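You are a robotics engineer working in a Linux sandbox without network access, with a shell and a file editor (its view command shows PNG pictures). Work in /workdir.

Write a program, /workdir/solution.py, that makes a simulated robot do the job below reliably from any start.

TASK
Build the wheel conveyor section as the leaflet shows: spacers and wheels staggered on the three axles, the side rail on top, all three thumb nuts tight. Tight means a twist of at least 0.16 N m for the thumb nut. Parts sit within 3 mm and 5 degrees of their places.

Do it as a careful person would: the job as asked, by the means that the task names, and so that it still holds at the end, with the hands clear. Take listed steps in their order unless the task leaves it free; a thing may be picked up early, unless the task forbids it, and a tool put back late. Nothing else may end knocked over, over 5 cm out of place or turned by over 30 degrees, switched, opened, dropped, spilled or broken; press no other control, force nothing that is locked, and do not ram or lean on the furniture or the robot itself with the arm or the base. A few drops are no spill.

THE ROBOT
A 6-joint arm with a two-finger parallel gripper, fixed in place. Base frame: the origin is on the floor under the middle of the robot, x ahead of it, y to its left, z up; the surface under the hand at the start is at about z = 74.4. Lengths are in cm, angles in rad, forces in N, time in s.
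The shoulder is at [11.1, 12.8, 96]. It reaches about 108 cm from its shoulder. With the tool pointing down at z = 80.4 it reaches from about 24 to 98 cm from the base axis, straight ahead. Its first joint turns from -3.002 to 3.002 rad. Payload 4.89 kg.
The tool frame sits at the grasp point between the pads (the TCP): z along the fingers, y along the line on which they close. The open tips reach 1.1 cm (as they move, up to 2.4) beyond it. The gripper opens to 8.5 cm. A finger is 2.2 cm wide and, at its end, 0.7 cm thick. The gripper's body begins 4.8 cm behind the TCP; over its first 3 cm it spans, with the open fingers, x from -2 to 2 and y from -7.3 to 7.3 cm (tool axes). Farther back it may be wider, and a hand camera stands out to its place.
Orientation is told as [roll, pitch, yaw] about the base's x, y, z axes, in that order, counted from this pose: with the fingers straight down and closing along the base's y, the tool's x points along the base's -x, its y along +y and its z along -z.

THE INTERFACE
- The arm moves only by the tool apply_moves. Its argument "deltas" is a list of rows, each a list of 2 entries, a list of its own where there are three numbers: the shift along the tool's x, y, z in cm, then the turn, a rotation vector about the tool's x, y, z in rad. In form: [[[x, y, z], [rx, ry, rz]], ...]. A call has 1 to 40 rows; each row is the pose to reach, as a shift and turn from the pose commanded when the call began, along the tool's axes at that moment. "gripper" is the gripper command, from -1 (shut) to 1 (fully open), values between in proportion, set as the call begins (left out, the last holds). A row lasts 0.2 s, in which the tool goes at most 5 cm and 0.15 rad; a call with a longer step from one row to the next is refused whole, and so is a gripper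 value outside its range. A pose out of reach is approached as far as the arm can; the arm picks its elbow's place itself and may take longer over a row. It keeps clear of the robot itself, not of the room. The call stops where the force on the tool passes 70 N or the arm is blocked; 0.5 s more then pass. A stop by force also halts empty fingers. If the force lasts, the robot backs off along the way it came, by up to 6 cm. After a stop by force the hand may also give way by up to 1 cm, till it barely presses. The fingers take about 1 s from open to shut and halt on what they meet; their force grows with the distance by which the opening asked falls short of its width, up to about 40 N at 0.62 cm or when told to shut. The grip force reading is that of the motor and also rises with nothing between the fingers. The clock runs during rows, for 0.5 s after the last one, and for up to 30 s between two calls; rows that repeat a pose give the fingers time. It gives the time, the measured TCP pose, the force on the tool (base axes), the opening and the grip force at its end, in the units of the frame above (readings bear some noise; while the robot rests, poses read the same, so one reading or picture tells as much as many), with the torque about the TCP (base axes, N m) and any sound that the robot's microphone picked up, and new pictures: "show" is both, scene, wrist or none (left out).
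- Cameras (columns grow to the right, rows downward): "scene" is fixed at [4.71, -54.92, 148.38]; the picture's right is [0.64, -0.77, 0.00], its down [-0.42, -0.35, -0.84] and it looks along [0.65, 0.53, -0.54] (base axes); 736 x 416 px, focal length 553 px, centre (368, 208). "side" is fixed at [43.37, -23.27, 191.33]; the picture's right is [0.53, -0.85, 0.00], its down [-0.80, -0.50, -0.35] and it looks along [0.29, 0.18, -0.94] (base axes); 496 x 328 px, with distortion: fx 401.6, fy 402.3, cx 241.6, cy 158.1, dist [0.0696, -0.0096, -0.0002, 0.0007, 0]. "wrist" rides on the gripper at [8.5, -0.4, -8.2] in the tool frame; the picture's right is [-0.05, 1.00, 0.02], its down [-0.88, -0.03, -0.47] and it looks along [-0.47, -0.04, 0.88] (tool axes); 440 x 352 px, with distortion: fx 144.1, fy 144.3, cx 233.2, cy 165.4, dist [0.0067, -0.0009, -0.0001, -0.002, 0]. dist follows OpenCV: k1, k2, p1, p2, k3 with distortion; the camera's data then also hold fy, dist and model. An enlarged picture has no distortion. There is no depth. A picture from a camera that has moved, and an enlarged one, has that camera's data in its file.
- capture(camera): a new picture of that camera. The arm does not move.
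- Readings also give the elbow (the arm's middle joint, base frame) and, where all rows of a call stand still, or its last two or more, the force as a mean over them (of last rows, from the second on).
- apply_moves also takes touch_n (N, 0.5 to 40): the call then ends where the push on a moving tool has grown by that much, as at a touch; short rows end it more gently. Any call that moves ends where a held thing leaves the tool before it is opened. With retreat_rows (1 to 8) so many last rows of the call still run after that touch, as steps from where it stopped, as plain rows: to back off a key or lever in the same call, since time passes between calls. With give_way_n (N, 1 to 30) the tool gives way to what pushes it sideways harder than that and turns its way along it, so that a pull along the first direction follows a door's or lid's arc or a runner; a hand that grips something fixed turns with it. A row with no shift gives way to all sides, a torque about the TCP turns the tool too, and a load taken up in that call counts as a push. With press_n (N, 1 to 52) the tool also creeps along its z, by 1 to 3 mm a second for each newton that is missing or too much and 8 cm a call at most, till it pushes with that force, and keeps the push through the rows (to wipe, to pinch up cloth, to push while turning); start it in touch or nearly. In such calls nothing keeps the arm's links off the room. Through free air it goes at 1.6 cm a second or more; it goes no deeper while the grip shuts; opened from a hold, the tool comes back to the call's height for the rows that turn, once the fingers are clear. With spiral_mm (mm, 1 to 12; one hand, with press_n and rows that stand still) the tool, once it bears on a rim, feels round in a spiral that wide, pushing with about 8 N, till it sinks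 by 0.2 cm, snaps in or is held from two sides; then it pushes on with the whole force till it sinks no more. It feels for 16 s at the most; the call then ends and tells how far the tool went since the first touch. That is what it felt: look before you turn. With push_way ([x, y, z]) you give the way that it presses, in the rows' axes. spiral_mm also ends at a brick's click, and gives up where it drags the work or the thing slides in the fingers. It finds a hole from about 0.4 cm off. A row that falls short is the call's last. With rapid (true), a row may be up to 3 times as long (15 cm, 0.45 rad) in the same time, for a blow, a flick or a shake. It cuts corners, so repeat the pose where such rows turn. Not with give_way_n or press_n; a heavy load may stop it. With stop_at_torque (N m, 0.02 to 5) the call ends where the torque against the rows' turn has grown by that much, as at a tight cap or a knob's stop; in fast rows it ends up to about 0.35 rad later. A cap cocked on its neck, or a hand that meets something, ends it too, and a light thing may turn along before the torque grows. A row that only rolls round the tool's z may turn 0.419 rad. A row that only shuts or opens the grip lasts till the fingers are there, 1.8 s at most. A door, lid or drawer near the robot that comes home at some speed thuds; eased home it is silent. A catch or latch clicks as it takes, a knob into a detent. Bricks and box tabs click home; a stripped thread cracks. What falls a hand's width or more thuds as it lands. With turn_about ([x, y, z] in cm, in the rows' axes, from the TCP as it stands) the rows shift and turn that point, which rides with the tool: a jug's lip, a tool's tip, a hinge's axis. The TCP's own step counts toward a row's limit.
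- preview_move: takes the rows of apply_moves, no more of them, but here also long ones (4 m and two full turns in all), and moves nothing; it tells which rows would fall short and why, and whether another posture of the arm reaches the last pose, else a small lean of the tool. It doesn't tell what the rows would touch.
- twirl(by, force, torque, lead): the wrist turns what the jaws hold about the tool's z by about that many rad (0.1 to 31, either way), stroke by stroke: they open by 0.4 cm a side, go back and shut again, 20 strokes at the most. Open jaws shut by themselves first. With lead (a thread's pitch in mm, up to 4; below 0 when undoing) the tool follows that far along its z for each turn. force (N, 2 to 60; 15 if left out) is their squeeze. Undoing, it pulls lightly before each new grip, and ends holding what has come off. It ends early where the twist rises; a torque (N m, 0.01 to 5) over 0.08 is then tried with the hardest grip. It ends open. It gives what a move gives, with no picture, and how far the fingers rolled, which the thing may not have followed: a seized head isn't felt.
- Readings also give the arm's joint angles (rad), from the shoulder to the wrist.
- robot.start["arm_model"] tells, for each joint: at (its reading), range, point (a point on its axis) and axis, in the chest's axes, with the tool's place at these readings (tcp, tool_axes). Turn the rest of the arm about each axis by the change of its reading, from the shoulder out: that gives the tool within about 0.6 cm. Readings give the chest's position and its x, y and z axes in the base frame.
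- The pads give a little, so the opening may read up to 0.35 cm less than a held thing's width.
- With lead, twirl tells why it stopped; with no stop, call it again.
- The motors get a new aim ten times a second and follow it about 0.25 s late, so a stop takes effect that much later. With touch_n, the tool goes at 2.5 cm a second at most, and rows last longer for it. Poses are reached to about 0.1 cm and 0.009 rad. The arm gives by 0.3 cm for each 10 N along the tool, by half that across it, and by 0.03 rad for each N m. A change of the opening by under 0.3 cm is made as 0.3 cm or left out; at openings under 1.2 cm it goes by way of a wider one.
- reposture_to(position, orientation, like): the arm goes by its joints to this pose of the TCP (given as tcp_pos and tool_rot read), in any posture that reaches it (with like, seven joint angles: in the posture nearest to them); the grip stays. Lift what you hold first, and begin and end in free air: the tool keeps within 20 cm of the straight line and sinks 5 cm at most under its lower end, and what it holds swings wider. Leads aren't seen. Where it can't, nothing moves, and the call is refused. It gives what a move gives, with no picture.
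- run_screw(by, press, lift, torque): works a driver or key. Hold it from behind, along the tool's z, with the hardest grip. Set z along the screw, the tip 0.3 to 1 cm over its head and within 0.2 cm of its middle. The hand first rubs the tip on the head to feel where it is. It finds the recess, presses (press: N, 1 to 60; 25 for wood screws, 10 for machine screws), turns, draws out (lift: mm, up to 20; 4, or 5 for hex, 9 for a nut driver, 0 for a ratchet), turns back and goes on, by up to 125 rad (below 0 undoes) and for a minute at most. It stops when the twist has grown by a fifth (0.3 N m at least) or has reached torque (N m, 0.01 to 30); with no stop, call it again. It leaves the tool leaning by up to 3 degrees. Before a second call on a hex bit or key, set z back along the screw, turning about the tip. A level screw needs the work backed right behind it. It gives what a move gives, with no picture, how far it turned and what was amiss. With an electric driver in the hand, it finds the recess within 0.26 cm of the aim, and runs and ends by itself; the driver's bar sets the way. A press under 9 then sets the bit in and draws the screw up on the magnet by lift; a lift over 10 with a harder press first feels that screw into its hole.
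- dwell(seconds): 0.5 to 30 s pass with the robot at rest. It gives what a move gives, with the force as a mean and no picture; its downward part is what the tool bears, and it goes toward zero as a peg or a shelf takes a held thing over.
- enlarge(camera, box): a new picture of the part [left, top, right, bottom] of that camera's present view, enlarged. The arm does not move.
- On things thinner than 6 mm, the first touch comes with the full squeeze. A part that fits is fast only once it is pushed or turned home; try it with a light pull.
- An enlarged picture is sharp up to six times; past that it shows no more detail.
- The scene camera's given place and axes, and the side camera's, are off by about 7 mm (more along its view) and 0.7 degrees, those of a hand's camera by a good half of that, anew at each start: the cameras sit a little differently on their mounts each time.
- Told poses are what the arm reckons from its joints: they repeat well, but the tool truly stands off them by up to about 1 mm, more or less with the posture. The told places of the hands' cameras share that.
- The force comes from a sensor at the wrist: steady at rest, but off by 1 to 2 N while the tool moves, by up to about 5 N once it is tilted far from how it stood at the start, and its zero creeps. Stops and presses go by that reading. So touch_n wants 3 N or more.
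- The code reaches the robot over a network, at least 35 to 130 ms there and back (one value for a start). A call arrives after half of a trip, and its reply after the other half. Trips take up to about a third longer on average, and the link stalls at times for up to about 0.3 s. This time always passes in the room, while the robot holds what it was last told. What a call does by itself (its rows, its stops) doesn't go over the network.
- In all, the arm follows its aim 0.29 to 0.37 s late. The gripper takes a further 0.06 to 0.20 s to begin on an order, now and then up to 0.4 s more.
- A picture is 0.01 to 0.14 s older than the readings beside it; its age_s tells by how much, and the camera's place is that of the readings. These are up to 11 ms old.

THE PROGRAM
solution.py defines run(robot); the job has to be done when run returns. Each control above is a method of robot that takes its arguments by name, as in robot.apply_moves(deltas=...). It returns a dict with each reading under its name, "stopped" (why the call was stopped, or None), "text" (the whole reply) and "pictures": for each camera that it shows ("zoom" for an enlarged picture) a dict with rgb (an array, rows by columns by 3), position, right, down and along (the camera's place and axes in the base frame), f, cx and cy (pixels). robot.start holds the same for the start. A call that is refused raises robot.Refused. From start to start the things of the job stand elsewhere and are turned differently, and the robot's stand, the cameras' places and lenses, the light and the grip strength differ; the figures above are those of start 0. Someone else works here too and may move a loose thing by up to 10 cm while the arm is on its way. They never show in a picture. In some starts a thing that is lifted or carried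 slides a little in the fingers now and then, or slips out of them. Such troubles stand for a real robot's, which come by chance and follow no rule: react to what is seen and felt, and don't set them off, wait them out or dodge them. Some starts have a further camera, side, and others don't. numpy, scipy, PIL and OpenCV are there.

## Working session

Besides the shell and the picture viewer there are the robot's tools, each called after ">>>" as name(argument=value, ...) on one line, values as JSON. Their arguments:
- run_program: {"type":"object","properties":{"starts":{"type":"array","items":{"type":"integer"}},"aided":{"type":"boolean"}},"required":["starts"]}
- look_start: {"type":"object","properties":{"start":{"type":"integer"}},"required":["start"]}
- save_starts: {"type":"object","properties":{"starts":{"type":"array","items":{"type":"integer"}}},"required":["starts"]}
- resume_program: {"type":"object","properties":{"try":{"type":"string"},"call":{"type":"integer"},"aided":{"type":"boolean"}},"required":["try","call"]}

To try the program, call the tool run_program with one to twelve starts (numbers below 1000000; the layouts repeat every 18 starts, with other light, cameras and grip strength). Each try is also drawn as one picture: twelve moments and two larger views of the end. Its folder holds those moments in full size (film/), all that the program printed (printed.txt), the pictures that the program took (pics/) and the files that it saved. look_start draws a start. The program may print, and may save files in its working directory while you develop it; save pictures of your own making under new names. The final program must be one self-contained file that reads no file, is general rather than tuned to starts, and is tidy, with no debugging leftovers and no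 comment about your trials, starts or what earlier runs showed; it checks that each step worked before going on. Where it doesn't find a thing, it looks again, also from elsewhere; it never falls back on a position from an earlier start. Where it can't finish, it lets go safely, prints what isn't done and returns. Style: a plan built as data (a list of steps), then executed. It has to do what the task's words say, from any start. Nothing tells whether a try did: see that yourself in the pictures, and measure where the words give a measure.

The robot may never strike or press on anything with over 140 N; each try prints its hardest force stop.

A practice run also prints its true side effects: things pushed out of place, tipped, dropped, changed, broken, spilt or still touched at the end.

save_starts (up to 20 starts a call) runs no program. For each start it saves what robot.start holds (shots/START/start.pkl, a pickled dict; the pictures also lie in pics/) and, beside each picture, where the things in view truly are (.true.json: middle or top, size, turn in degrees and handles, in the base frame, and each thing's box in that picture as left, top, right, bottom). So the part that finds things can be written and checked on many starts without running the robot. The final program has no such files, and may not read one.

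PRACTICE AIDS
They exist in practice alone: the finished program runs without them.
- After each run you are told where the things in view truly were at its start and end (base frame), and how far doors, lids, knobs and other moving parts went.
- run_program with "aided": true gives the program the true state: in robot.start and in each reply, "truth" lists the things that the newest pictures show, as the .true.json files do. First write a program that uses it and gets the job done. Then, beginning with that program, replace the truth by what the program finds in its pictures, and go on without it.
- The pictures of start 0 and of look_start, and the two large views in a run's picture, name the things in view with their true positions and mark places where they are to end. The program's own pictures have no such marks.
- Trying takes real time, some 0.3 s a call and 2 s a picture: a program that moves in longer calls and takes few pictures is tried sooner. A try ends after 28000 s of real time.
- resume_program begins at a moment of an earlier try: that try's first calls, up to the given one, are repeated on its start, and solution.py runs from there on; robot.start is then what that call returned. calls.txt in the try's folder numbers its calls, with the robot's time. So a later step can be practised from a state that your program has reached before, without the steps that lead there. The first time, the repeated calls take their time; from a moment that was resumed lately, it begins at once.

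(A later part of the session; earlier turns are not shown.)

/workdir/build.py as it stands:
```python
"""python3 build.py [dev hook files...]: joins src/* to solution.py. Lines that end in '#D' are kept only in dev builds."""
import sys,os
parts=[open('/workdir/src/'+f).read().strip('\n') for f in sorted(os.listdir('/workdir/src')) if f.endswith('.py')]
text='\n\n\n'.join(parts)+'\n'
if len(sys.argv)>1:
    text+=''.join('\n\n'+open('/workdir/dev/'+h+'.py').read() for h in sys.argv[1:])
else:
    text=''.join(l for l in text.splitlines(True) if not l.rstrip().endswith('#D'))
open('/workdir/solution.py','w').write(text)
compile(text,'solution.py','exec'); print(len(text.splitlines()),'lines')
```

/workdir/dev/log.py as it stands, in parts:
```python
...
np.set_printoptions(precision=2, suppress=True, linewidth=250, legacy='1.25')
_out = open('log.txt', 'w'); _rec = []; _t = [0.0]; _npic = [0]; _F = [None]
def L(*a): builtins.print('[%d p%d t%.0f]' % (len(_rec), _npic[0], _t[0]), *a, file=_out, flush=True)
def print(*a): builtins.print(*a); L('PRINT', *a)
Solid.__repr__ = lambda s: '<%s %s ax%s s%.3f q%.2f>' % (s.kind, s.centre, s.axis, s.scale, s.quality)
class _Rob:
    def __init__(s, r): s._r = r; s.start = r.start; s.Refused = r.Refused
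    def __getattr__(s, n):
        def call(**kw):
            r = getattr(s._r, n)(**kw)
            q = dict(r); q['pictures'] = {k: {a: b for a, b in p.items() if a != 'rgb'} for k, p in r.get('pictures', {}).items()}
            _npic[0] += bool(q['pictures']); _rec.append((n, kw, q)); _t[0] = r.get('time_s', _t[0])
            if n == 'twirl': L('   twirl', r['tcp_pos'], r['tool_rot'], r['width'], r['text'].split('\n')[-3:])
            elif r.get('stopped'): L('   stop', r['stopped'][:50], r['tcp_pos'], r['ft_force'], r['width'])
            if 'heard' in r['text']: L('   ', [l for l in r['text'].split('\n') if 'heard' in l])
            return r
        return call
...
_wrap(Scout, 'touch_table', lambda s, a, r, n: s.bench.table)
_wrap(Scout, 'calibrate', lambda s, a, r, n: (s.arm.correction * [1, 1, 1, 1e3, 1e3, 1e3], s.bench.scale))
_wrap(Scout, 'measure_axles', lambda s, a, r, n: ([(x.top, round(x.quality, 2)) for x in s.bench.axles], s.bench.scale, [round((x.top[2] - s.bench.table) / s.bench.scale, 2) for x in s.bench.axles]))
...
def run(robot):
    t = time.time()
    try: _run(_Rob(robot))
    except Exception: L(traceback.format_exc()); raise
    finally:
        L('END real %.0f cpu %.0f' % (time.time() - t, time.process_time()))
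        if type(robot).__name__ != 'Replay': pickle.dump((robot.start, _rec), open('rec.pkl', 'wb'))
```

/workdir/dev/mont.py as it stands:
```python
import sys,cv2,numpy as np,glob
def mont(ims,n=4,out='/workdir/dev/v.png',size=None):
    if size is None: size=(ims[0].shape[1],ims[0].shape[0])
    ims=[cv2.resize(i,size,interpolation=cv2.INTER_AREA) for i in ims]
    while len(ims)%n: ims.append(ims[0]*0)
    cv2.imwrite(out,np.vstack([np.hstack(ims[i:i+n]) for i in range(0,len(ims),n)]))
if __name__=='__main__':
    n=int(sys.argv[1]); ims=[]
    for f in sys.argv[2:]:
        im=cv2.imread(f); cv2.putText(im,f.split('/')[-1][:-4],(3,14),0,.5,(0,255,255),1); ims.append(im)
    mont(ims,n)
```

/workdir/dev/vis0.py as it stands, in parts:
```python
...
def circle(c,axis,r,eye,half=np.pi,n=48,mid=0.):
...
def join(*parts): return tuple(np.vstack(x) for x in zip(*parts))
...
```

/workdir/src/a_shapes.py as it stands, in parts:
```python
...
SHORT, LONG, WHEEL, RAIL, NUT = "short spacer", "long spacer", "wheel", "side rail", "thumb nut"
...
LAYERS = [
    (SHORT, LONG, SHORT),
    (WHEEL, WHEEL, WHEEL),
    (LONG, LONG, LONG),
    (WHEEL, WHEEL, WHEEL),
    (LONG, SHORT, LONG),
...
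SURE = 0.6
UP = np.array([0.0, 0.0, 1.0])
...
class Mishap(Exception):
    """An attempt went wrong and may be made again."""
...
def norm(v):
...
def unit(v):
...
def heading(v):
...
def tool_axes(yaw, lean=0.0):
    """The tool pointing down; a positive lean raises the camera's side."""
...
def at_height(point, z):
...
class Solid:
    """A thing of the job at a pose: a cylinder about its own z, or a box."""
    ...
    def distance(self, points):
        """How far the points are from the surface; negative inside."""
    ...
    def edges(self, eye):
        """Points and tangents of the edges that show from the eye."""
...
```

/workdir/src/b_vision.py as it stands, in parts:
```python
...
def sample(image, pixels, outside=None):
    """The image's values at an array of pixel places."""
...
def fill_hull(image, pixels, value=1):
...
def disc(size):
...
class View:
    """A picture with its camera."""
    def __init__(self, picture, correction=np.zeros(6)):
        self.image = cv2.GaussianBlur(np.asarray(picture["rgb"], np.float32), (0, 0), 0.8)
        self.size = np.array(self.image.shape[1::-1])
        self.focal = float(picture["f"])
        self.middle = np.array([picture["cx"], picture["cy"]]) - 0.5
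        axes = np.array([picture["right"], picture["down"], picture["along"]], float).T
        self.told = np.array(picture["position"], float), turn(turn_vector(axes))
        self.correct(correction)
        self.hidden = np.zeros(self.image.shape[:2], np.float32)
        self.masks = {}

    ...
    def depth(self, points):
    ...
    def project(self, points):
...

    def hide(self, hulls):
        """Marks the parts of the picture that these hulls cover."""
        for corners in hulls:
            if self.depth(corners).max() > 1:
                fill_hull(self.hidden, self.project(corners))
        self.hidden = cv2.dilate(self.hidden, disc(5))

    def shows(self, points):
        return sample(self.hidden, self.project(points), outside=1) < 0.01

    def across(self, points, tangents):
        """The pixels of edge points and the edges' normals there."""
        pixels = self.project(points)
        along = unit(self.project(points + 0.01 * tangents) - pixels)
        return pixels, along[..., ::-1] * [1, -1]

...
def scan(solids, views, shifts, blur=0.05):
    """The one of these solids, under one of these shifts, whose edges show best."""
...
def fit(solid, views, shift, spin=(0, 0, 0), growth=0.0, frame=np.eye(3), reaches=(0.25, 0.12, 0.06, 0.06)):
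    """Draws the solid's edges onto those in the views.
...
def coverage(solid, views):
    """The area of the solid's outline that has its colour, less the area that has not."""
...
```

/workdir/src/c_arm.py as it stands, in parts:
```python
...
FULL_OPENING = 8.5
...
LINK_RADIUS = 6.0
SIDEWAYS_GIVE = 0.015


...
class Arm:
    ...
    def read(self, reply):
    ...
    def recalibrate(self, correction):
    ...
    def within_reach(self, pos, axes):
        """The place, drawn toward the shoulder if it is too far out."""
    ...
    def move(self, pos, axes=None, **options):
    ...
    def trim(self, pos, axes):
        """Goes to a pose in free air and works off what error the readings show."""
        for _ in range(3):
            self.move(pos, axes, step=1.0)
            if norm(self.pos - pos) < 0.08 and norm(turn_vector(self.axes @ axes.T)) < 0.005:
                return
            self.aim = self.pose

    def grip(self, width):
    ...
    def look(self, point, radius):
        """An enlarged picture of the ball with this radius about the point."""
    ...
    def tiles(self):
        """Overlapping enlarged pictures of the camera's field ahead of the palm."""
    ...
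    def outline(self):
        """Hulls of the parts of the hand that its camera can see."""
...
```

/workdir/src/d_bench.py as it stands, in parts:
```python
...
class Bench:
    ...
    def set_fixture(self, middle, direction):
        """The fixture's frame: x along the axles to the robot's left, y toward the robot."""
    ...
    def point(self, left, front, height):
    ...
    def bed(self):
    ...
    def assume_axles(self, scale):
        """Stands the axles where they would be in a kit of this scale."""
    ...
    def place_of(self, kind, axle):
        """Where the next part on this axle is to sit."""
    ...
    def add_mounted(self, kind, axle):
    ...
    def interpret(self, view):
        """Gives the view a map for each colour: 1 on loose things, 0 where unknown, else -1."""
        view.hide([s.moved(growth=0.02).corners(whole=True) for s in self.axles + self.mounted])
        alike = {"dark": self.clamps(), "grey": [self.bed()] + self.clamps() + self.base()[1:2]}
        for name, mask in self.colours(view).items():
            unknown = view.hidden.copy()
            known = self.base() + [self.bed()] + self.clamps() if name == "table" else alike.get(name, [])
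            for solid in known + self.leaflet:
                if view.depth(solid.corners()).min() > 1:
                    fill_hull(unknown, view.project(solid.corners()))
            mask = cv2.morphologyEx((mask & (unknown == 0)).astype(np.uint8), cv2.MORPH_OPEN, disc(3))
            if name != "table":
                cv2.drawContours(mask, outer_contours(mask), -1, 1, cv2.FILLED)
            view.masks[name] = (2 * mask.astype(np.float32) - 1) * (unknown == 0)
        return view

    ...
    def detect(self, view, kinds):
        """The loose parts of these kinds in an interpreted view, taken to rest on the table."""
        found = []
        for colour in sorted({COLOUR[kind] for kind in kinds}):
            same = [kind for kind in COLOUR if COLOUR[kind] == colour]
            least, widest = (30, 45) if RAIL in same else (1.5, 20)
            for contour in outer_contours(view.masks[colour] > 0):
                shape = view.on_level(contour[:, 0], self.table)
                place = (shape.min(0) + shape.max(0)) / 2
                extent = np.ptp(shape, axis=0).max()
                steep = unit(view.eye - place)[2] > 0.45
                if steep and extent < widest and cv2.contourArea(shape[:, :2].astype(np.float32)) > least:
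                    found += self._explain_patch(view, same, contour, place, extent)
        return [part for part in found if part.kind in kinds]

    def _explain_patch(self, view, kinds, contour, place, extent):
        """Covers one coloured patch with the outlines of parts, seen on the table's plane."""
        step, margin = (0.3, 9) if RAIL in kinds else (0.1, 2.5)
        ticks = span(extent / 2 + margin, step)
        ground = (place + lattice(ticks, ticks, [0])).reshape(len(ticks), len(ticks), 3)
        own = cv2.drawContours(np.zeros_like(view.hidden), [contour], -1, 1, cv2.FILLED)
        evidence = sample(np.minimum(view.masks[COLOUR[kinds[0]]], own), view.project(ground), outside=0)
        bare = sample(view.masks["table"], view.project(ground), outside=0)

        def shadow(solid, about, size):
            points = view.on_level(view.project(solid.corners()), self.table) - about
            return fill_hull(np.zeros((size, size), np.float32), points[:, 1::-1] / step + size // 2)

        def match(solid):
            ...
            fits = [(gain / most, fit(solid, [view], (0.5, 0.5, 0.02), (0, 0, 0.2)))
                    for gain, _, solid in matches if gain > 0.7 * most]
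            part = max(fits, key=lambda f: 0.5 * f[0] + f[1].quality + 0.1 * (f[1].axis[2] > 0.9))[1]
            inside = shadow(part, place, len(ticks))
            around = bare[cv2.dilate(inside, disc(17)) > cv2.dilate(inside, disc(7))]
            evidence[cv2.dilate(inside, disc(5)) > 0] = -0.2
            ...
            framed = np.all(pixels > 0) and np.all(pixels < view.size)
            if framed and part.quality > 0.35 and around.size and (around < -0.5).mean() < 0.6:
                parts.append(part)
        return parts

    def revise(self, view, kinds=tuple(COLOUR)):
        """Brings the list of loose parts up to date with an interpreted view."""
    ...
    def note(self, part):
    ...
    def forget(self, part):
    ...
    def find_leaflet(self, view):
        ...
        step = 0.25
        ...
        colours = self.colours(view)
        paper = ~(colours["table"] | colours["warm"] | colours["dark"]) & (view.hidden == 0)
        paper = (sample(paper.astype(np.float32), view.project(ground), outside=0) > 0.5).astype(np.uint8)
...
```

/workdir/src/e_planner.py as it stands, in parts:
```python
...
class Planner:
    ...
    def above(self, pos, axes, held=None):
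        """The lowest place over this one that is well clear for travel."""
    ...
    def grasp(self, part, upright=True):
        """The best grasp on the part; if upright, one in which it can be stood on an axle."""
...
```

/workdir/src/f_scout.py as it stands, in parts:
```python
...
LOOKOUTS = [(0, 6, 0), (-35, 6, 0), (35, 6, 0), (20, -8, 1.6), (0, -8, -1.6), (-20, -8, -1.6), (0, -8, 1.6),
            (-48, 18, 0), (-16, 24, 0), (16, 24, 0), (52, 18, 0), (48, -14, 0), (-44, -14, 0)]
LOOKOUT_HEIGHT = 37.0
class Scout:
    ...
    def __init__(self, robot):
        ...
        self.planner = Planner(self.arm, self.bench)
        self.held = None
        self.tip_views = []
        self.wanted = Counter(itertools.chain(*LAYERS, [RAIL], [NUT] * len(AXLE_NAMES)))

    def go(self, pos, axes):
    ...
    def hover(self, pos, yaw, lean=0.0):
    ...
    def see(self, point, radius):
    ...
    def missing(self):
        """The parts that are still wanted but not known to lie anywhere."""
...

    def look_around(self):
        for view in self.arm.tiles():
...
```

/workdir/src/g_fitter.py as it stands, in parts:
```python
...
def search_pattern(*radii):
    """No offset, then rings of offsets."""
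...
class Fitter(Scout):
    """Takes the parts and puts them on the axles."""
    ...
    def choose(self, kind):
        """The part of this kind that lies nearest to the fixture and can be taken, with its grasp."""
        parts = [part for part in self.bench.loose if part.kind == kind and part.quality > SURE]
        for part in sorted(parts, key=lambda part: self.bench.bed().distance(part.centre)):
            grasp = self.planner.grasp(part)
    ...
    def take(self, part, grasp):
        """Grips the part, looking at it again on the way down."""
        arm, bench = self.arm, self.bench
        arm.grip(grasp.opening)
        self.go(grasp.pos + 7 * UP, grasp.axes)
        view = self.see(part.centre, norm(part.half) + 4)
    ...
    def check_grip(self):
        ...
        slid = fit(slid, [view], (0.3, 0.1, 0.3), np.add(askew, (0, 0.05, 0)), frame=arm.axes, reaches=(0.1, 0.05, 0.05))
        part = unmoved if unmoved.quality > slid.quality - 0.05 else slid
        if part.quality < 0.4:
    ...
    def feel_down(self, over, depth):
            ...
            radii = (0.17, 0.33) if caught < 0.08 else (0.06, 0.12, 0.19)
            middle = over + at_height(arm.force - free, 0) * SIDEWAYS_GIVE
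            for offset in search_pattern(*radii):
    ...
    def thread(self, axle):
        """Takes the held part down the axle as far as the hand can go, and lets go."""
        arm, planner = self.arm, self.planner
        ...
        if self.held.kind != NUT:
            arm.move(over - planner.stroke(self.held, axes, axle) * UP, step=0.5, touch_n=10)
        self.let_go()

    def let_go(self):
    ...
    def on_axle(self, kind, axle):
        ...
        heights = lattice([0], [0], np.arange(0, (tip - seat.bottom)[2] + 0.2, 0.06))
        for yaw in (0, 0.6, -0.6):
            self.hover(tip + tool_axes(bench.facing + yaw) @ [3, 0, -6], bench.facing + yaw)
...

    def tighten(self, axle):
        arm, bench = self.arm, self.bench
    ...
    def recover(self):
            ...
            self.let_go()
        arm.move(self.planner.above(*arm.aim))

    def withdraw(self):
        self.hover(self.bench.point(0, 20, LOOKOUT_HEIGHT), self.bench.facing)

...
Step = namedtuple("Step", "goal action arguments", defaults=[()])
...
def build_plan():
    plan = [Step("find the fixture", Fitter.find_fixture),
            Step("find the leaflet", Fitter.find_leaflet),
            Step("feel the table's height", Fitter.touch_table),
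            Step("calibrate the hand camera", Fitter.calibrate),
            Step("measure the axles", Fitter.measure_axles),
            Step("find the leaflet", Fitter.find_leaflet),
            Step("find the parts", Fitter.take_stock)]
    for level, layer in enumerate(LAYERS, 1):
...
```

>>> run_program(starts=[18])

```text
start 18: the program ran to its end; ended at 1920 s after 2056 calls; force stops 0; side effects: none; picture: runs/011_start18/film.png
truly, at the start (base frame, cm): short spacer middle [47.8, -8.2, 75.1], turned -64.0 degrees; skate wheel middle [72.4, -14.2, 75.2], turned 131.0 degrees; long spacer middle [80.2, -14.0, 76.3], turned 65.0 degrees; skate wheel middle [66.6, -5.0, 75.2], turned -138.0 degrees; long spacer middle [86.8, -16.0, 76.3], turned 146.0 degrees; long spacer middle [73.2, -22.8, 76.3], turned 98.0 degrees; skate wheel middle [76.9, 34.8, 75.2], turned -94.0 degrees; long spacer middle [85.3, 11.9, 76.3], turned -8.0 degrees; skate wheel middle [86.6, -34.3, 75.2], turned -83.0 degrees; short spacer middle [84.6, -27.0, 75.1], turned -67.0 degrees; short spacer middle [69.3, 32.7, 75.1], turned -163.0 degrees; skate wheel middle [73.1, 26.0, 75.2], turned -108.0 degrees; long spacer middle [72.3, -27.1, 76.3], turned 175.0 degrees; skate wheel middle [86.7, -1.1, 75.2], turned 71.0 degrees; long spacer middle [57.0, -11.1, 76.3], turned 59.0 degrees; side rail middle [91.0, 32.2, 75.0], turned 74.0 degrees
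truly, at the end (base frame, cm): short spacer middle [47.8, -8.2, 75.1], turned -64.0 degrees; skate wheel middle [79.4, 6.0, 81.8], turned 86.0 degrees; long spacer middle [78.9, -1.4, 82.1], turned 139.0 degrees; skate wheel middle [66.6, -5.0, 75.2], turned -138.0 degrees; long spacer middle [78.9, -1.4, 85.8], turned -116.0 degrees; long spacer middle [78.9, -1.4, 89.6], turned 19.0 degrees; skate wheel middle [76.9, 34.8, 75.2], turned -94.0 degrees; long spacer middle [79.5, 6.1, 79.2], turned -37.0 degrees; skate wheel middle [86.6, -34.3, 75.2], turned -83.0 degrees; short spacer middle [80.0, 13.4, 78.0], turned -87.0 degrees; short spacer middle [78.9, -1.4, 78.0], turned -146.0 degrees; skate wheel middle [80.0, 13.4, 79.5], turned -111.0 degrees; long spacer middle [72.3, -27.1, 76.3], turned 175.0 degrees; skate wheel middle [79.0, -1.4, 79.5], turned -123.0 degrees; long spacer middle [57.1, -11.1, 76.3], turned 63.0 degrees; side rail middle [91.0, 32.2, 75.0], turned 74.0 degrees
put a long spacer on the right axle (layer 3): the long spacer is not on the axle
put a long spacer on the right axle (layer 3): stopped in row 6: the held thing left the tool
put a long spacer on the right axle (layer 3): the long spacer hangs on the axle
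put a long spacer on the right axle (layer 3): the long spacer hangs on the axle
put a long spacer on the right axle (layer 3): the long spacer didn't go onto the axle
put a long spacer on the right axle (layer 3): the long spacer didn't go onto the axle
put a long spacer on the right axle (layer 3): the long spacer didn't go onto the axle
put a long spacer on the right axle (layer 3): the long spacer didn't go onto the axle
Not done: put a long spacer on the right axle (layer 3); put a long spacer on the middle axle (layer 3); put a long spacer on the left axle (layer 3); put a wheel on the right axle (layer 4); put a wheel on the middle axle (layer 4); put a wheel on the left axle (layer 4); put a long spacer on the right axle (layer 5); put a short spacer on the middle axle (layer 5); put a long spacer on the left axle (layer 5); put the side rail on top; set a thumb nut on the right axle; tighten the right thumb nut; set a thumb nut on the middle axle; tighten the middle thumb nut; set a thumb nut on the left axle; tighten the left thumb nut
```

```bash
cd /workdir && wc -l src/*; head -105 runs/011_start18/log.txt | cut -c1-230; tail -1 runs/011_start18/log.txt; ls runs/011_start18/pics | head -12; du -sh runs/011_start18; df -h /workdir | tail -1
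```

```text
  230 src/a_shapes.py
  191 src/b_vision.py
  221 src/c_arm.py
  228 src/d_bench.py
  154 src/e_planner.py
  179 src/f_scout.py
  238 src/g_fitter.py
 1441 total
[1 p1 t0] STEP find the fixture
[3 p2 t5]   find_fixture (array([79.22,  6.28, 74.4 ]), -0.075, {'table': array([ 0.14, -0.27], dtype=float32), 'blue': array([-0.04,  0.32], dtype=float32), 'grey': array([0.03, 0.04], dtype=float32)})
[3 p2 t5] STEP find the leaflet
[5 p3 t8]   find_leaflet (2, [(array([ -1.37, -24.64,   0.  ]), 44.86078343744674)])
[5 p3 t8] STEP feel the table's height
[10 p4 t21]    stop stopped in row 22: the force on the tool changed b [67.18, 7.13, 76.81] [-0.6, 0.8, 0.8] 0.0
[12 p4 t26]    stop stopped in row 16: the force on the tool changed b [67.2, 7.17, 76.82] [0.1, 0.5, 1.8] 0.0
[14 p4 t30]   touch_table 74.45492277192976
[14 p4 t30] STEP calibrate the hand camera
[85 p66 t68]   calibrate (array([-0.26, -0.04,  0.3 , -5.54,  0.64,  3.16]), 0.9785809334489655)
[85 p66 t68] STEP measure the axles
[87 p67 t73]   find_fixture (array([79.54,  5.99, 74.45]), -0.081, {'table': array([ 0.14, -0.27], dtype=float32), 'blue': array([-0.03,  0.32], dtype=float32), 'grey': array([0.03, 0.04], dtype=float32)})
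[87 p67 t73]   measure_axles ([(array([78.98, -1.31, 92.16]), 0.96), (array([79.51,  6.11, 92.15]), 0.95), (array([80.04, 13.53, 92.18]), 0.95)], 0.9784775785083554, [18.1, 18.08, 18.11])
[87 p67 t73] STEP find the leaflet
[89 p68 t77]   find_leaflet (2, [(array([ -1.38, -24.83,   0.  ]), 44.89143905390469)])
[89 p68 t77] STEP find the parts
[100 p78 t79]   look_around ({'short spacer': 1}, 18, [])
[111 p88 t88]   look_around ({'short spacer': 1}, 19, [<side rail [130.36 -38.45  75.92] ax[1.   0.06 0.  ] s0.978 q0.44>])
[124 p100 t99]   look_around ({'short spacer': 1}, 21, [<side rail [130.36 -38.45  75.92] ax[1.   0.06 0.  ] s0.978 q0.44>, <side rail [71.5  81.69 75.04] ax[0. 0. 1.] s0.978 q0.53>, <side rail [110.41  78.91  75.04] ax[0. 0. 1.] 
[135 p110 t111]   look_around ({'short spacer': 1}, 20, [<side rail [130.36 -38.45  75.92] ax[1.   0.06 0.  ] s0.978 q0.44>, <side rail [110.41  78.91  75.04] ax[0. 0. 1.] s0.978 q0.40>])
[147 p120 t124]   look_around ({}, 21, [<side rail [130.36 -38.45  75.92] ax[1.   0.06 0.  ] s0.978 q0.44>, <side rail [110.41  78.91  75.04] ax[0. 0. 1.] s0.978 q0.40>])
[147 p120 t124] STEP put a short spacer on the right axle (layer 1)
[147 p120 t124]   choose (<short spacer [69.34 32.86 75.14] ax[0. 0. 1.] s0.978 q1.00>, 'yaw -0.00 tilt 0.00', 3.4)
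[150 p121 t136]   refit <short spacer [69.34 32.75 75.14] ax[0. 0. 1.] s0.978 q0.98>
[152 p122 t140]   refit <short spacer [69.33 32.75 75.14] ax[0. 0. 1.] s0.978 q0.97>
[155 p122 t144]   take (<short spacer [-0.07  0.    1.85] ax[ 0. -0. -1.] s0.980 q0.00>, 1.65)
[157 p123 t149]   check_grip (<short spacer [-0.07 -0.03  1.85] ax[ 0. -0. -1.] s0.980 q0.00>, 1.65, 'yaw -0.00 tilt 0.01')
[161 p123 t155]   feel_down (1, array([0., 0., 0.]), array([-0.02, -0.02, -2.11]), array([-1.3,  0. ,  0.3]))
[161 p123 t155]   stroke 6.752650672718386
[165 p124 t162]   on_axle (2, (array([ 0.01, -0.01, -0.04]), 0.96))
[165 p124 t162] STEP put a long spacer on the middle axle (layer 1)
[165 p124 t162]   choose (<long spacer [85.37 12.03 76.31] ax[0. 0. 1.] s0.978 q0.91>, 'yaw 0.26 tilt 0.00', 3.4)
[168 p125 t168]   refit <long spacer [85.4  12.   76.31] ax[0. 0. 1.] s0.978 q0.94>
[170 p126 t172]   refit <long spacer [85.41 11.95 76.31] ax[0. 0. 1.] s0.978 q0.97>
[173 p126 t176]   take (<long spacer [-0.11  0.    1.67] ax[ 0.  0. -1.] s0.978 q0.00>, 1.65)
[175 p127 t179]   check_grip (<long spacer [-0.08 -0.    1.69] ax[ 0.  0. -1.] s0.978 q0.00>, 1.65, 'yaw -0.00 tilt 0.01')
[178 p127 t184]   feel_down (1, array([0., 0., 0.]), array([-0.01,  0.05, -2.16]), array([-0.8,  0.2,  1. ]))
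[178 p127 t184]   stroke 7.752650672718387
[182 p128 t191]   on_axle (2, (array([ 0.01,  0.03, -0.08]), 0.96))
[182 p128 t191] STEP put a short spacer on the left axle (layer 1)
[182 p128 t191]   choose (<short spacer [ 84.74 -26.93  75.14] ax[0. 0. 1.] s0.978 q0.90>, 'yaw -0.00 tilt 0.00', 3.4)
[185 p129 t197]   refit <short spacer [ 84.72 -26.88  75.14] ax[0. 0. 1.] s0.978 q0.98>
[187 p130 t201]   refit <short spacer [ 84.72 -26.9   75.14] ax[0. 0. 1.] s0.978 q0.98>
[190 p130 t205]   take (<short spacer [-0.05  0.    2.02] ax[ 0. -0. -1.] s0.982 q0.00>, 1.67)
[192 p131 t210]   check_grip (<short spacer [-0.05 -0.03  2.02] ax[ 0. -0. -1.] s0.982 q0.00>, 1.67, 'yaw 0.00 tilt 0.01')
[194 p131 t214]    stop stopped in row 12: the force on the tool changed b [80.05, 13.57, 93.26] [-1.3, -0.1, 1.7] 1.67
[197 p131 t218]   feel_down (4, array([-0.07, -0.03,  0.  ]), array([-0.03, -0.01, -2.13]), array([-0.4,  0.5,  0.4]))
[197 p131 t218]   stroke 6.952650672718386
[201 p132 t225]   on_axle (2, (array([-0.02,  0.01, -0.16]), 0.96))
[201 p132 t225] STEP put a wheel on the right axle (layer 2)
[201 p132 t225]   choose (<wheel [86.71 -1.07 75.24] ax[0. 0. 1.] s0.978 q0.92>, 'yaw -2.88 tilt 0.00', 6.3)
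[205 p133 t234]   refit <wheel [86.68 -1.03 75.24] ax[0. 0. 1.] s0.978 q0.98>
[207 p134 t238]   refit <wheel [86.68 -1.02 75.24] ax[0. 0. 1.] s0.978 q0.99>
[210 p134 t243]   take (<wheel [-0.    0.    1.61] ax[-0.  0. -1.] s0.979 q0.00>, 4.67)
[213 p135 t251]   check_grip (<wheel [ 0.03 -0.04  1.62] ax[-0.  0. -1.] s0.979 q0.00>, 4.67, 'yaw -0.01 tilt 0.00')
[217 p135 t257]   feel_down (1, array([0., 0., 0.]), array([ 0.03, -0.07, -2.14]), array([-0.2,  0.3, -0.2]))
[217 p135 t257]   stroke 6.552650672718386
[221 p136 t263]   on_axle (2, (array([ 0.05, -0.01, -0.11]), 0.99))
[221 p136 t263] STEP put a wheel on the middle axle (layer 2)
[221 p136 t263]   choose (<wheel [ 72.46 -14.1   75.24] ax[0. 0. 1.] s0.978 q0.96>, 'yaw 0.79 tilt 0.00', 6.3)
[224 p137 t268]   refit <wheel [ 72.51 -14.09  75.24] ax[0. 0. 1.] s0.978 q0.98>
[226 p138 t272]   refit <wheel [ 72.49 -14.08  75.24] ax[0. 0. 1.] s0.978 q0.99>
[229 p138 t276]   take (<wheel [0.03 0.   1.54] ax[ 0. -0. -1.] s0.981 q0.00>, 4.67)
[231 p139 t280]   check_grip (<wheel [ 0.03 -0.03  1.54] ax[ 0. -0. -1.] s0.981 q0.00>, 4.67, 'yaw 0.00 tilt 0.00')
[233 p139 t284]    stop stopped in row 12: the force on the tool changed b [79.63, 6.1, 92.9] [-0.9, -0.1, 0.9] 4.67
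[236 p139 t288]   feel_down (4, array([-0.05, -0.03,  0.  ]), array([-0.05, -0.01, -2.13]), array([ 0.3, -0.2,  0.1]))
[236 p139 t288]   stroke 6.352650672718386
[240 p140 t295]   on_axle (2, (array([-0.05, -0.02, -0.16]), 0.98))
[240 p140 t295] STEP put a wheel on the left axle (layer 2)
[240 p140 t295]   choose (<wheel [73.1  26.15 75.24] ax[0. 0. 1.] s0.978 q0.93>, 'yaw -0.00 tilt 0.00', 6.3)
[243 p141 t299]   refit <wheel [73.11 26.07 75.24] ax[0. 0. 1.] s0.978 q0.99>
[245 p142 t303]   refit <wheel [73.11 26.07 75.24] ax[0. 0. 1.] s0.978 q0.99>
[248 p142 t308]   take (<wheel [-0.12  0.    1.63] ax[ 0.  0. -1.] s0.980 q0.00>, 4.56)
[250 p143 t312]   check_grip (<wheel [-0.12 -0.02  1.63] ax[ 0.  0. -1.] s0.980 q0.00>, 4.56, 'yaw 0.00 tilt 0.00')
[252 p143 t316]   feel_down (1, array([0., 0., 0.]), array([-0.04,  0.01, -2.14]), array([-1.5,  0.5,  0.4]))
[252 p143 t316]   stroke 6.552650672718386
[256 p144 t323]   on_axle (2, (array([ 0.02,  0.  , -0.14]), 0.99))
[256 p144 t323] STEP put a long spacer on the right axle (layer 3)
[256 p144 t323]   choose (<long spacer [ 80.25 -13.99  76.31] ax[0. 0. 1.] s0.978 q0.94>, 'yaw -1.05 tilt 0.00', 3.4)
[259 p145 t328]   refit <long spacer [ 80.21 -13.96  76.31] ax[0. 0. 1.] s0.978 q0.90>
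[261 p146 t332]   refit <long spacer [ 80.19 -13.94  76.31] ax[0. 0. 1.] s0.978 q0.98>
[264 p146 t336]   take (<long spacer [0.03 0.   1.6 ] ax[ 0.  0. -1.] s0.979 q0.00>, 1.76)
[266 p147 t340]   check_grip (<long spacer [ 0.03 -0.04  1.6 ] ax[ 0.  0. -1.] s0.979 q0.00>, 1.76, 'yaw 0.01 tilt 0.01')
[269 p147 t345]   feel_down (1, array([0., 0., 0.]), array([ 0.  ,  0.02, -2.25]), array([-0.5, -0.1,  0.3]))
[269 p147 t345]   stroke 7.552650672718387
[280 p153 t358]   on_axle (9, None)
[280 p153 t358] PRINT put a long spacer on the right axle (layer 3): the long spacer is not on the axle
[293 p164 t363]   look_around ({'long spacer': 1}, 14, [<side rail [130.36 -38.45  75.92] ax[1.   0.06 0.  ] s0.978 q0.44>, <side rail [110.41  78.91  75.04] ax[0. 0. 1.] s0.978 q0.40>])
[305 p175 t370]   look_around ({'long spacer': 1}, 15, [<side rail [130.36 -38.45  75.92] ax[1.   0.06 0.  ] s0.978 q0.44>, <side rail [110.41  78.91  75.04] ax[0. 0. 1.] s0.978 q0.40>, <side rail [132.33 -35.21  75.92] ax[ 1.   -
[320 p189 t380]   look_around ({'long spacer': 1}, 17, [<side rail [130.36 -38.45  75.92] ax[1.   0.06 0.  ] s0.978 q0.44>, <side rail [110.41  78.91  75.04] ax[0. 0. 1.] s0.978 q0.40>, <side rail [132.33 -35.21  75.92] ax[ 1.   -
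[333 p201 t394]   look_around ({'long spacer': 1}, 17, [<side rail [130.36 -38.45  75.92] ax[1.   0.06 0.  ] s0.978 q0.44>, <side rail [110.41  78.91  75.04] ax[0. 0. 1.] s0.978 q0.40>, <side rail [132.33 -35.21  75.92] ax[ 1.   -
[346 p212 t406]   look_around ({'long spacer': 1}, 17, [<side rail [130.36 -38.45  75.92] ax[1.   0.06 0.  ] s0.978 q0.44>, <side rail [110.41  78.91  75.04] ax[0. 0. 1.] s0.978 q0.40>, <side rail [132.33 -35.21  75.92] ax[ 1.   -
[359 p224 t414]   look_around ({'long spacer': 1}, 18, [<side rail [130.36 -38.45  75.92] ax[1.   0.06 0.  ] s0.978 q0.44>, <side rail [110.41  78.91  75.04] ax[0. 0. 1.] s0.978 q0.40>, <side rail [132.33 -35.21  75.92] ax[ 1.   -
[374 p237 t432]   look_around ({'long spacer': 1}, 18, [<side rail [130.36 -38.45  75.92] ax[1.   0.06 0.  ] s0.978 q0.44>, <side rail [110.41  78.91  75.04] ax[0. 0. 1.] s0.978 q0.40>, <side rail [132.33 -35.21  75.92] ax[ 1.   -
[388 p250 t441]   look_around ({'long spacer': 1}, 18, [<side rail [130.36 -38.45  75.92] ax[1.   0.06 0.  ] s0.978 q0.44>, <side rail [110.41  78.91  75.04] ax[0. 0. 1.] s0.978 q0.40>, <side rail [132.33 -35.21  75.92] ax[ 1.   -
[403 p264 t451]   look_around ({'long spacer': 1}, 18, [<side rail [130.36 -38.45  75.92] ax[1.   0.06 0.  ] s0.978 q0.44>, <side rail [110.41  78.91  75.04] ax[0. 0. 1.] s0.978 q0.40>, <side rail [132.33 -35.21  75.92] ax[ 1.   -
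[418 p278 t460]   look_around ({'long spacer': 1}, 17, [<side rail [130.36 -38.45  75.92] ax[1.   0.06 0.  ] s0.978 q0.44>, <side rail [110.41  78.91  75.04] ax[0. 0. 1.] s0.978 q0.40>, <side rail [132.33 -35.21  75.92] ax[ 1.   -
[433 p292 t469]   look_around ({'long spacer': 1}, 17, [<side rail [130.36 -38.45  75.92] ax[1.   0.06 0.  ] s0.978 q0.44>, <side rail [110.41  78.91  75.04] ax[0. 0. 1.] s0.978 q0.40>, <side rail [132.33 -35.21  75.92] ax[ 1.   -
[449 p307 t480]   look_around ({'long spacer': 1}, 18, [<side rail [130.36 -38.45  75.92] ax[1.   0.06 0.  ] s0.978 q0.44>, <side rail [132.33 -35.21  75.92] ax[ 1.   -0.07  0.  ] s0.978 q0.49>, <side rail [137.34  35.35  75.92] a
[463 p320 t493]   look_around ({'long spacer': 1}, 18, [<side rail [130.36 -38.45  75.92] ax[1.   0.06 0.  ] s0.978 q0.44>, <side rail [132.33 -35.21  75.92] ax[ 1.   -0.07  0.  ] s0.978 q0.49>, <side rail [137.34  35.35  75.92] a
[463 p320 t493]   choose (<long spacer [ 86.95 -15.9   76.31] ax[0. 0. 1.] s0.978 q0.98>, 'yaw -0.00 tilt 0.00', 3.4)
[466 p321 t503]   refit <long spacer [ 86.93 -15.94  76.31] ax[0. 0. 1.] s0.978 q0.94>
[468 p322 t507]   refit <long spacer [ 86.87 -15.92  76.31] ax[0. 0. 1.] s0.978 q0.99>
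[471 p322 t511]   take (<long spacer [-0.01  0.    1.69] ax[-0.  0. -1.] s0.979 q0.00>, 1.67)
[472 p322 t513]    stop stopped in row 6: the held thing left the tool; th [83.71, -10.12, 91.62] [-0.4, 0.9, -0.2] 0.0
[2056 p1500 t1920] END real 2345 cpu 549
000_scene.json
000_scene.png
000_side.json
000_side.png
000_wrist.json
000_wrist.png
001_wrist.json
001_wrist.png
004_zoom.json
004_zoom.png
006_zoom.json
006_zoom.png
333M	runs/011_start18
/dev/vda        252G  2.2G   79G   3% /
```

```bash
cd /workdir && cat > dev/rp.py <<'E'
"""Offline access to a recorded try: Run(folder).view(call), .state(call)"""
import sys,os,pickle,glob,time
sys.path.insert(0,'/workdir/dev')
exec(compile('\n'.join(open('/workdir/src/'+f).read() for f in sorted(os.listdir('/workdir/src')) if f.endswith('.py')),'src','exec'))
from mont import mont
np.set_printoptions(precision=2, suppress=True, linewidth=250, legacy='1.25')
Solid.__repr__ = lambda s: '<%s %s ax%s s%.3f q%.2f>' % (s.kind, s.centre, s.axis, s.scale, s.quality)
def thaw(x):
    if isinstance(x,dict) and '_solid' in x:
        s=Solid(x['kind'],x['centre'],x['axes'],x['scale']); s.quality=x['quality']; return s
    if isinstance(x,list): return [thaw(y) for y in x]
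    if isinstance(x,dict): return {k:thaw(y) for k,y in x.items()}
    return x
class Run:
    def __init__(s,name):
        s.dir=glob.glob('/workdir/runs/'+name)[0]
        d=pickle.load(open(s.dir+'/rec.pkl','rb')); s.start,s.rec=d[:2]; s.snaps=d[2] if len(d)>2 else {}
        files=sorted([f for f in glob.glob(s.dir+'/pics/*.png') if not os.path.basename(f).startswith('000')],key=lambda f:int(os.path.basename(f).split('_')[0]))
        s.calls=[i+1 for i,r in enumerate(s.rec) if r[2]['pictures']]
        s.file=dict(zip(s.calls,files))
    def pic(s,n):
        p=dict(list(s.rec[n-1][2]['pictures'].values())[0]); p['rgb']=cv2.imread(s.file[n])[...,::-1]; return p
    def capture(s,camera): return {'pictures':{'wrist':s.pic(1)}}
    def state(s,n):
        f=Fitter(s)
        for r in s.rec[:n][::-1]:
            if 'tcp_pos' in r[2]: f.arm.read(r[2]); f.arm.aim=f.arm.pose; break
        k=[k for k in s.snaps if k<=n]
        if k:
            d=thaw(s.snaps[max(k)]); f.bench.__dict__.update(d['bench']); f.arm.recalibrate(d['correction']); f.held=d['held']; f.wanted=Counter(d['wanted'])
        return f
    def view(s,n,f=None):
        g=s.state(n); f=f or g
        v=View(s.pic(n),f.arm.correction); v.hide(g.arm.outline()); v.n=n; return v
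def draw(v,solids=(),text='',gain=1.0):
    im=np.ascontiguousarray(np.clip(v.image*gain,0,255).astype(np.uint8)[...,::-1]); im=cv2.resize(im,None,fx=2,fy=2)
    for so in solids:
        P=so.edges(v.eye)[0]
        for p,ok in zip(v.project(P),v.shows(P)): cv2.circle(im,tuple(np.round(np.clip(p*2+.5,-9e3,9e3)).astype(int).tolist()),2,(0,255,0) if ok else (0,0,255),-1)
    cv2.putText(im,'%s %s'%(getattr(v,'n',''),text),(5,30),0,1,(0,255,255),2); return im
def maskim(v,names=('dark','table','grey')): return np.dstack([(v.masks[k]*127+127).astype(np.uint8) for k in names])
E
python3 - <<'E'
s=open('/workdir/dev/log.py').read()
s=s.replace("class _Rob:",'''_snaps = {}
def _freeze(x):
    if isinstance(x, Solid): return dict(_solid=1, kind=x.kind, centre=x.centre, axes=x.axes, scale=x.scale, quality=x.quality)
    if isinstance(x, list): return [_freeze(y) for y in x]
    if isinstance(x, dict): return {k: _freeze(y) for k, y in x.items()}
    return x.copy() if isinstance(x, np.ndarray) else x
class _Rob:''').replace("            if n == 'twirl'","            if q['pictures'] and _F[0]: f = _F[0]; _snaps[len(_rec)] = _freeze(dict(bench=f.bench.__dict__, correction=f.arm.correction, held=f.held, wanted=dict(f.wanted)))\n            if _npic[0] > _MAXPIC: raise RuntimeError('too many pictures')\n            if n == 'twirl'").replace("(robot.start, _rec)","(robot.start, _rec, _snaps)").replace("_out = open","_MAXPIC = 480; _out = open")
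open('/workdir/dev/log.py','w').write(s)
E
cat > dev/t1.py <<'E'
from rp import *
R=Run('011*'); f=R.state(270); b=f.bench
f.arm.recalibrate(np.array([-0.26, -0.04,  0.3 , -5.54e-3,  0.64e-3,  3.16e-3])); b.scale=.9785; b.origin[2]=74.455
b.set_fixture(np.array([79.51,6.11,0]),heading([1.06,14.84])); b.assume_axles(b.scale)
b.tints={'table': np.array([ 0.14, -0.27]), 'blue': np.array([-0.03,  0.32]), 'grey': np.array([0.03, 0.04])}
for l in LAYERS[:2]:
    for a,k in enumerate(l): b.add_mounted(k,a)
ims=[]
for n in [c for c in R.calls if 270<c<=280][::2]:
    v=b.interpret(R.view(n,f)); p=fit(b.place_of(LONG,0),[v],(0.03, 0.03, 0.1), reaches=(0.1, 0.06, 0.06)); print(p,coverage(p,[v]))
    ims+=[draw(v,[p]),maskim(v,('dark','table','warm'))]
mont(ims,4,size=(330,264))
E
cd dev && python3 t1.py; grep -v look_around ../runs/011_start18/log.txt | sed -n 92,125p | cut -c1-200
```

```text
<long spacer [78.98 -1.31 82.38] ax[0. 0. 1.] s0.979 q0.00> -0.10398389037055143
<long spacer [78.98 -1.31 82.38] ax[0. 0. 1.] s0.979 q0.00> -0.12038089503157107
<long spacer [78.98 -1.31 82.38] ax[0. 0. 1.] s0.979 q0.00> -0.07484144961842623
[671 p498 t679]   take (<long spacer [0.11 0.   2.31] ax[ 0.81  0.   -0.58] s0.968 q0.00>, 1.65)
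[673 p499 t685]   check_grip (<long spacer [ 0.11 -0.03  2.31] ax[ 0.81  0.   -0.58] s0.968 q0.00>, 1.65, 'yaw -1.57 tilt 0.95')
[675 p499 t689]   feel_down (1, array([0., 0., 0.]), array([-0.06, -0.  , -2.11]), array([-0.9,  0.9,  0.7]))
[675 p499 t689]   stroke 11.552650672718375
[676 p499 t693]    stop stopped in row 15: the force on the tool changed b [78.88, -3.29, 87.27] [-1.1, -0.5, 5.4] 1.65
[683 p503 t702]   on_axle (6, (array([ 0.01, -0.03,  3.57]), 0.62))
[683 p503 t702] PRINT put a long spacer on the right axle (layer 3): the long spacer hangs on the axle
[882 p686 t844]   choose (<long spacer [ 73.31 -22.77  76.31] ax[0. 0. 1.] s0.978 q0.95>, 'yaw 1.31 tilt 0.00', 3.4)
[885 p687 t856]   refit <long spacer [ 73.25 -22.75  76.31] ax[0. 0. 1.] s0.978 q0.93>
[887 p688 t860]   refit <long spacer [ 73.3  -22.78  76.31] ax[0. 0. 1.] s0.978 q0.99>
[890 p688 t864]   take (<long spacer [0.05 0.   1.7 ] ax[ 0.  0. -1.] s0.980 q0.00>, 1.67)
[892 p689 t868]   check_grip (<long spacer [0.03 0.   1.55] ax[ 0. -0. -1.] s0.980 q0.00>, 1.65, 'yaw -0.00 tilt 0.00')
[894 p689 t872]   feel_down (1, array([0., 0., 0.]), array([-0.02, -0.02, -2.16]), array([-0.3,  0.5,  0.9]))
[894 p689 t872]   stroke 7.552650672718387
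[895 p689 t875]    stop stopped in row 8: the force on the tool changed by [78.99, -1.32, 91.15] [-0.4, 1.1, 1.3] 1.65
[899 p691 t878]   on_axle (3, (array([-0.02, -0.05,  7.25]), 0.73))
[899 p691 t878] PRINT put a long spacer on the right axle (layer 3): the long spacer hangs on the axle
[1108 p884 t1024]   choose (<long spacer [ 57.08 -10.98  76.31] ax[0. 0. 1.] s0.978 q0.97>, 'yaw -0.00 tilt 0.00', 3.4)
[1111 p885 t1035]   refit <long spacer [ 57.09 -11.06  76.31] ax[0. 0. 1.] s0.978 q0.94>
[1113 p886 t1039]   refit <long spacer [ 57.09 -11.05  76.31] ax[0. 0. 1.] s0.978 q0.94>
[1116 p886 t1043]   take (<long spacer [-0.06  0.    1.67] ax[-0.  0. -1.] s0.977 q0.00>, 1.67)
[1118 p887 t1047]   check_grip (<long spacer [-0.06 -0.02  1.67] ax[-0.  0. -1.] s0.977 q0.00>, 1.67, 'yaw 0.00 tilt 0.00')
[1121 p887 t1051]    stop stopped in row 9: the force on the tool changed by [78.97, -1.3, 94.98] [-0.9, 0.9, 1.3] 1.67
[1158 p887 t1102] PRINT put a long spacer on the right axle (layer 3): the long spacer didn't go onto the axle
[1160 p887 t1109]    stop stopped in row 13: the force on the tool changed b [57.02, -11.05, 77.94] [-0.3, 1.1, 1.4] 1.65
[1378 p1088 t1259]   choose (<long spacer [ 57.07 -11.03  76.31] ax[0. 0. 1.] s0.978 q0.97>, 'yaw -0.00 tilt 0.00', 3.4)
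[1381 p1089 t1272]   refit <long spacer [ 57.07 -11.06  76.31] ax[0. 0. 1.] s0.978 q0.93>
[1383 p1090 t1276]   refit <long spacer [ 57.08 -11.07  76.31] ax[0. 0. 1.] s0.978 q0.94>
[1386 p1090 t1279]   take (<long spacer [-0.01  0.    1.66] ax[-0.  0. -1.] s0.976 q0.00>, 1.65)
[1388 p1091 t1283]   check_grip (<long spacer [-0.03 -0.01  1.51] ax[ 0. -0. -1.] s0.976 q0.00>, 1.65, 'yaw -0.00 tilt 0.00')
[1390 p1091 t1287]    stop stopped in row 9: the force on the tool changed by [78.98, -1.29, 94.86] [-1.1, 0.0, 0.5] 1.65
[1422 p1091 t1330]    stop stopped in row 3: the force on the tool changed by [79.03, -1.26, 94.84] [-1.4, 0.5, 0.9] 1.65
[1459 p1091 t1381] PRINT put a long spacer on the right axle (layer 3): the long spacer didn't go onto the axle
[1461 p1091 t1388]    stop stopped in row 14: the force on the tool changed b [57.1, -11.03, 77.58] [-1.4, 1.2, 1.1] 1.65
```

View /workdir/dev/v.png

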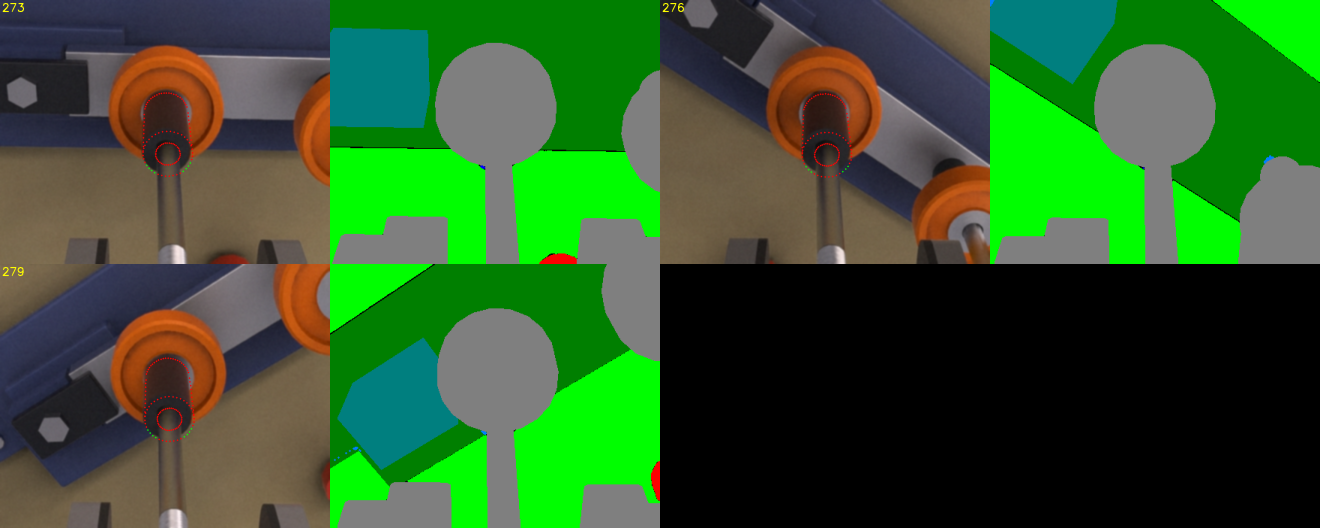

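```bash
cd /workdir && cat > dev/ed.py <<'E'
def ed(name,*pairs):
    import glob
    p=glob.glob('/workdir/src/'+name+'*')[0] if '/' not in name else name
    s=open(p).read()
    for a,b in zip(pairs[::2],pairs[1::2]):
        if isinstance(a,tuple):
            i=s.index(a[0]); j=s.index(a[1],i+1) if a[1] else len(s); s=s[:i]+b+s[j:]
        else:
            assert s.count(a)==1,(s.count(a),a); s=s.replace(a,b)
    open(p,'w').write(s)
E
python3 - <<'E'
import sys; sys.path.insert(0,'/workdir/dev')
from ed import ed
ed('b_','self.hidden = np.zeros(self.image.shape[:2], np.float32)','self.cover = np.zeros(self.image.shape[:2], np.float32)',
('    def hide(self, hulls):','    def across('),'''    def hide(self, hulls):
        """Notes, for the pixels that these hulls cover, the height under which nothing shows."""
        for corners in hulls:
            if self.depth(corners).max() > 1:
                cover = fill_hull(np.zeros_like(self.cover), self.project(corners), corners[:, 2].max())
                self.cover = np.maximum(self.cover, cv2.dilate(cover, disc(5)))

    def shows(self, points):
        return sample(self.cover, self.project(points), outside=1e4) < points[..., 2] + 0.2

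''')
ed('d_','unknown = view.hidden.copy()','unknown = view.cover.copy()','np.zeros_like(view.hidden)','np.zeros_like(view.cover)','(view.hidden == 0)','(view.cover == 0)',
'''                steep = unit(view.eye - place)[2] > 0.45
                if steep and''','''                near = unit(view.eye - place)[2] > 0.45 and norm(place[:2]) < 115
                if near and''','part.quality > 0.35 and','part.quality > 0.45 and')
ed('c_','self.move(pos, axes, step=1.0)\n','self.move(pos, axes, step=1.0, rest=2)\n')
ed('f_',('    def look_around(self):',None),'''    def examine(self, view):
        """Notes the parts in a view, with a closer look at those that are unclear."""
        for part in self.bench.revise(view):
            if part in self.bench.loose and part.quality < 0.8:
                self.bench.forget(part)
                self.bench.revise(self.see(part.centre, norm(part.half) + 3))

    def look_around(self):
        for view in self.arm.tiles():
            self.examine(self.bench.interpret(view))
            if not self.missing():
                return
        if RAIL in self.missing():
            self.examine(self.see(at_height(self.arm.pos, self.bench.table), 34))

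    def take_stock(self):
        """Looks from place after place until every part still wanted is accounted for."""
        bench = self.bench
        lookouts = [(bench.point(left, front, LOOKOUT_HEIGHT), bench.facing + yaw) for left, front, yaw in LOOKOUTS]
        if self.missing() and self.last_seen is not None:
            self.hover(at_height(self.last_seen, bench.table + 28), bench.facing)
            self.arm.grip(FULL_OPENING)
            self.examine(self.see(at_height(self.last_seen, bench.table), 24 if RAIL in self.missing() else 15))
            lookouts.sort(key=lambda lookout: norm(lookout[0] - self.last_seen))
        for pos, yaw in lookouts:
            if not self.missing():
                return
            self.hover(pos, yaw)
            self.look_around()
''','        self.tip_views = []\n        self.wanted','        self.last_seen = None\n        self.tip_views = []\n        self.wanted')
ed('g_','''        arm.grip(grasp.opening)
        self.go(grasp.pos + 7''','''        self.last_seen = part.centre
        arm.grip(grasp.opening)
        self.go(grasp.pos + 7''',
'''        for part in sorted(parts, key=lambda part: self.bench.bed().distance(part.centre)):''','''        bed = self.bench.bed()
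        for part in sorted(parts, key=lambda part: bed.distance(at_height(part.centre, bed.centre[2]))):''',
('''            middle = over + at_height''','''            else:
                break'''),'''            for over in over + search_pattern(*radii):
                arm.move(over - (caught + 0.25) * UP, step=0.25, rest=2)
                if (arm.force - free)[2] < 3.5:
                    break
''',
'''touch_n=10)
        self.let_go()
''','''touch_n=10)
''',
'"""Takes the held part down the axle as far as the hand can go, and lets go."""','"""Takes the held part down the axle as far as the hand can go."""',
('        for yaw in (0, 0.6, -0.6):','    def tighten'),'''        arm.move(arm.within_reach(at_height(arm.aim[0], max(arm.aim[0][2], tip[2] + 6)), arm.aim[1]), step=2.0)
        for yaw in (0, 0.6, -0.6):
            self.hover(tip + tool_axes(bench.facing + yaw) @ [3, 0, -6], bench.facing + yaw)
            view = arm.look(seat.centre, min(norm(seat.half) + 1, 10))
            view.hide([other.corners() for other in bench.mounted])
            part = fit(seat, [view], (0.03, 0.03, 0.1), reaches=(0.1, 0.06, 0.06))
            if part.quality < 0.7:
                view = arm.look((seat.bottom + tip) / 2 + seat.half[2] * UP, heights.max() / 2 + norm(seat.half))
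                higher = fit(scan([seat], [view], heights), [view], (0.05, 0.05, 0.1), (0.05, 0.05, 0))
                part = max(part, higher, key=lambda found: found.quality)
            if part.quality > SURE:
                return part
        return None

    def mount(self, kind, axle):
        arm, bench = self.arm, self.bench
        seat = bench.place_of(kind, axle)
        self.take(*self.choose(kind))
        try:
            self.thread(axle)
        except Mishap:
            if arm.width > 0.5 or norm((arm.pos - seat.centre)[:2]) > 4:
                raise
        self.let_go()
        part = self.on_axle(kind, axle)
        if part is None:
            raise Mishap(f"the {kind} is not on the axle")
        if kind == NUT:
            self.nuts[axle] = part
            bench.mounted.append(part)
        elif norm(part.centre - seat.centre) < 0.5:
            bench.add_mounted(kind, axle)
        else:
            bench.note(part)
            raise Mishap(f"the {kind} hangs on the axle")
        self.wanted[kind] -= 1

''','''        self.held = None

    def on_axle''','''        self.held, self.last_seen = None, self.arm.pos

    def on_axle''',
'''        arm.move(self.planner.above(*arm.aim))
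''','''        arm.move(self.planner.above(*arm.aim))
        if self.last_seen is not None:
            self.take_stock()
''',
'''            Step("find the leaflet", Fitter.find_leaflet),
            Step("feel the table's height", Fitter.touch_table),
''','''            Step("feel the table's height", Fitter.touch_table),
            Step("find the leaflet", Fitter.find_leaflet),
''','''            Step("find the leaflet", Fitter.find_leaflet),
            Step("find the parts"''','''            Step("find the parts"''',
'''        part = unmoved if''','''        L('   grip fits', unmoved.quality, slid.quality, (slid.centre - unmoved.centre) @ arm.axes)  #D
        part = unmoved if''')
ed('c_','SIDEWAYS_GIVE = 0.015\n','')
E
python3 build.py log; rm -rf runs/011*
```

```text
1524 lines
```

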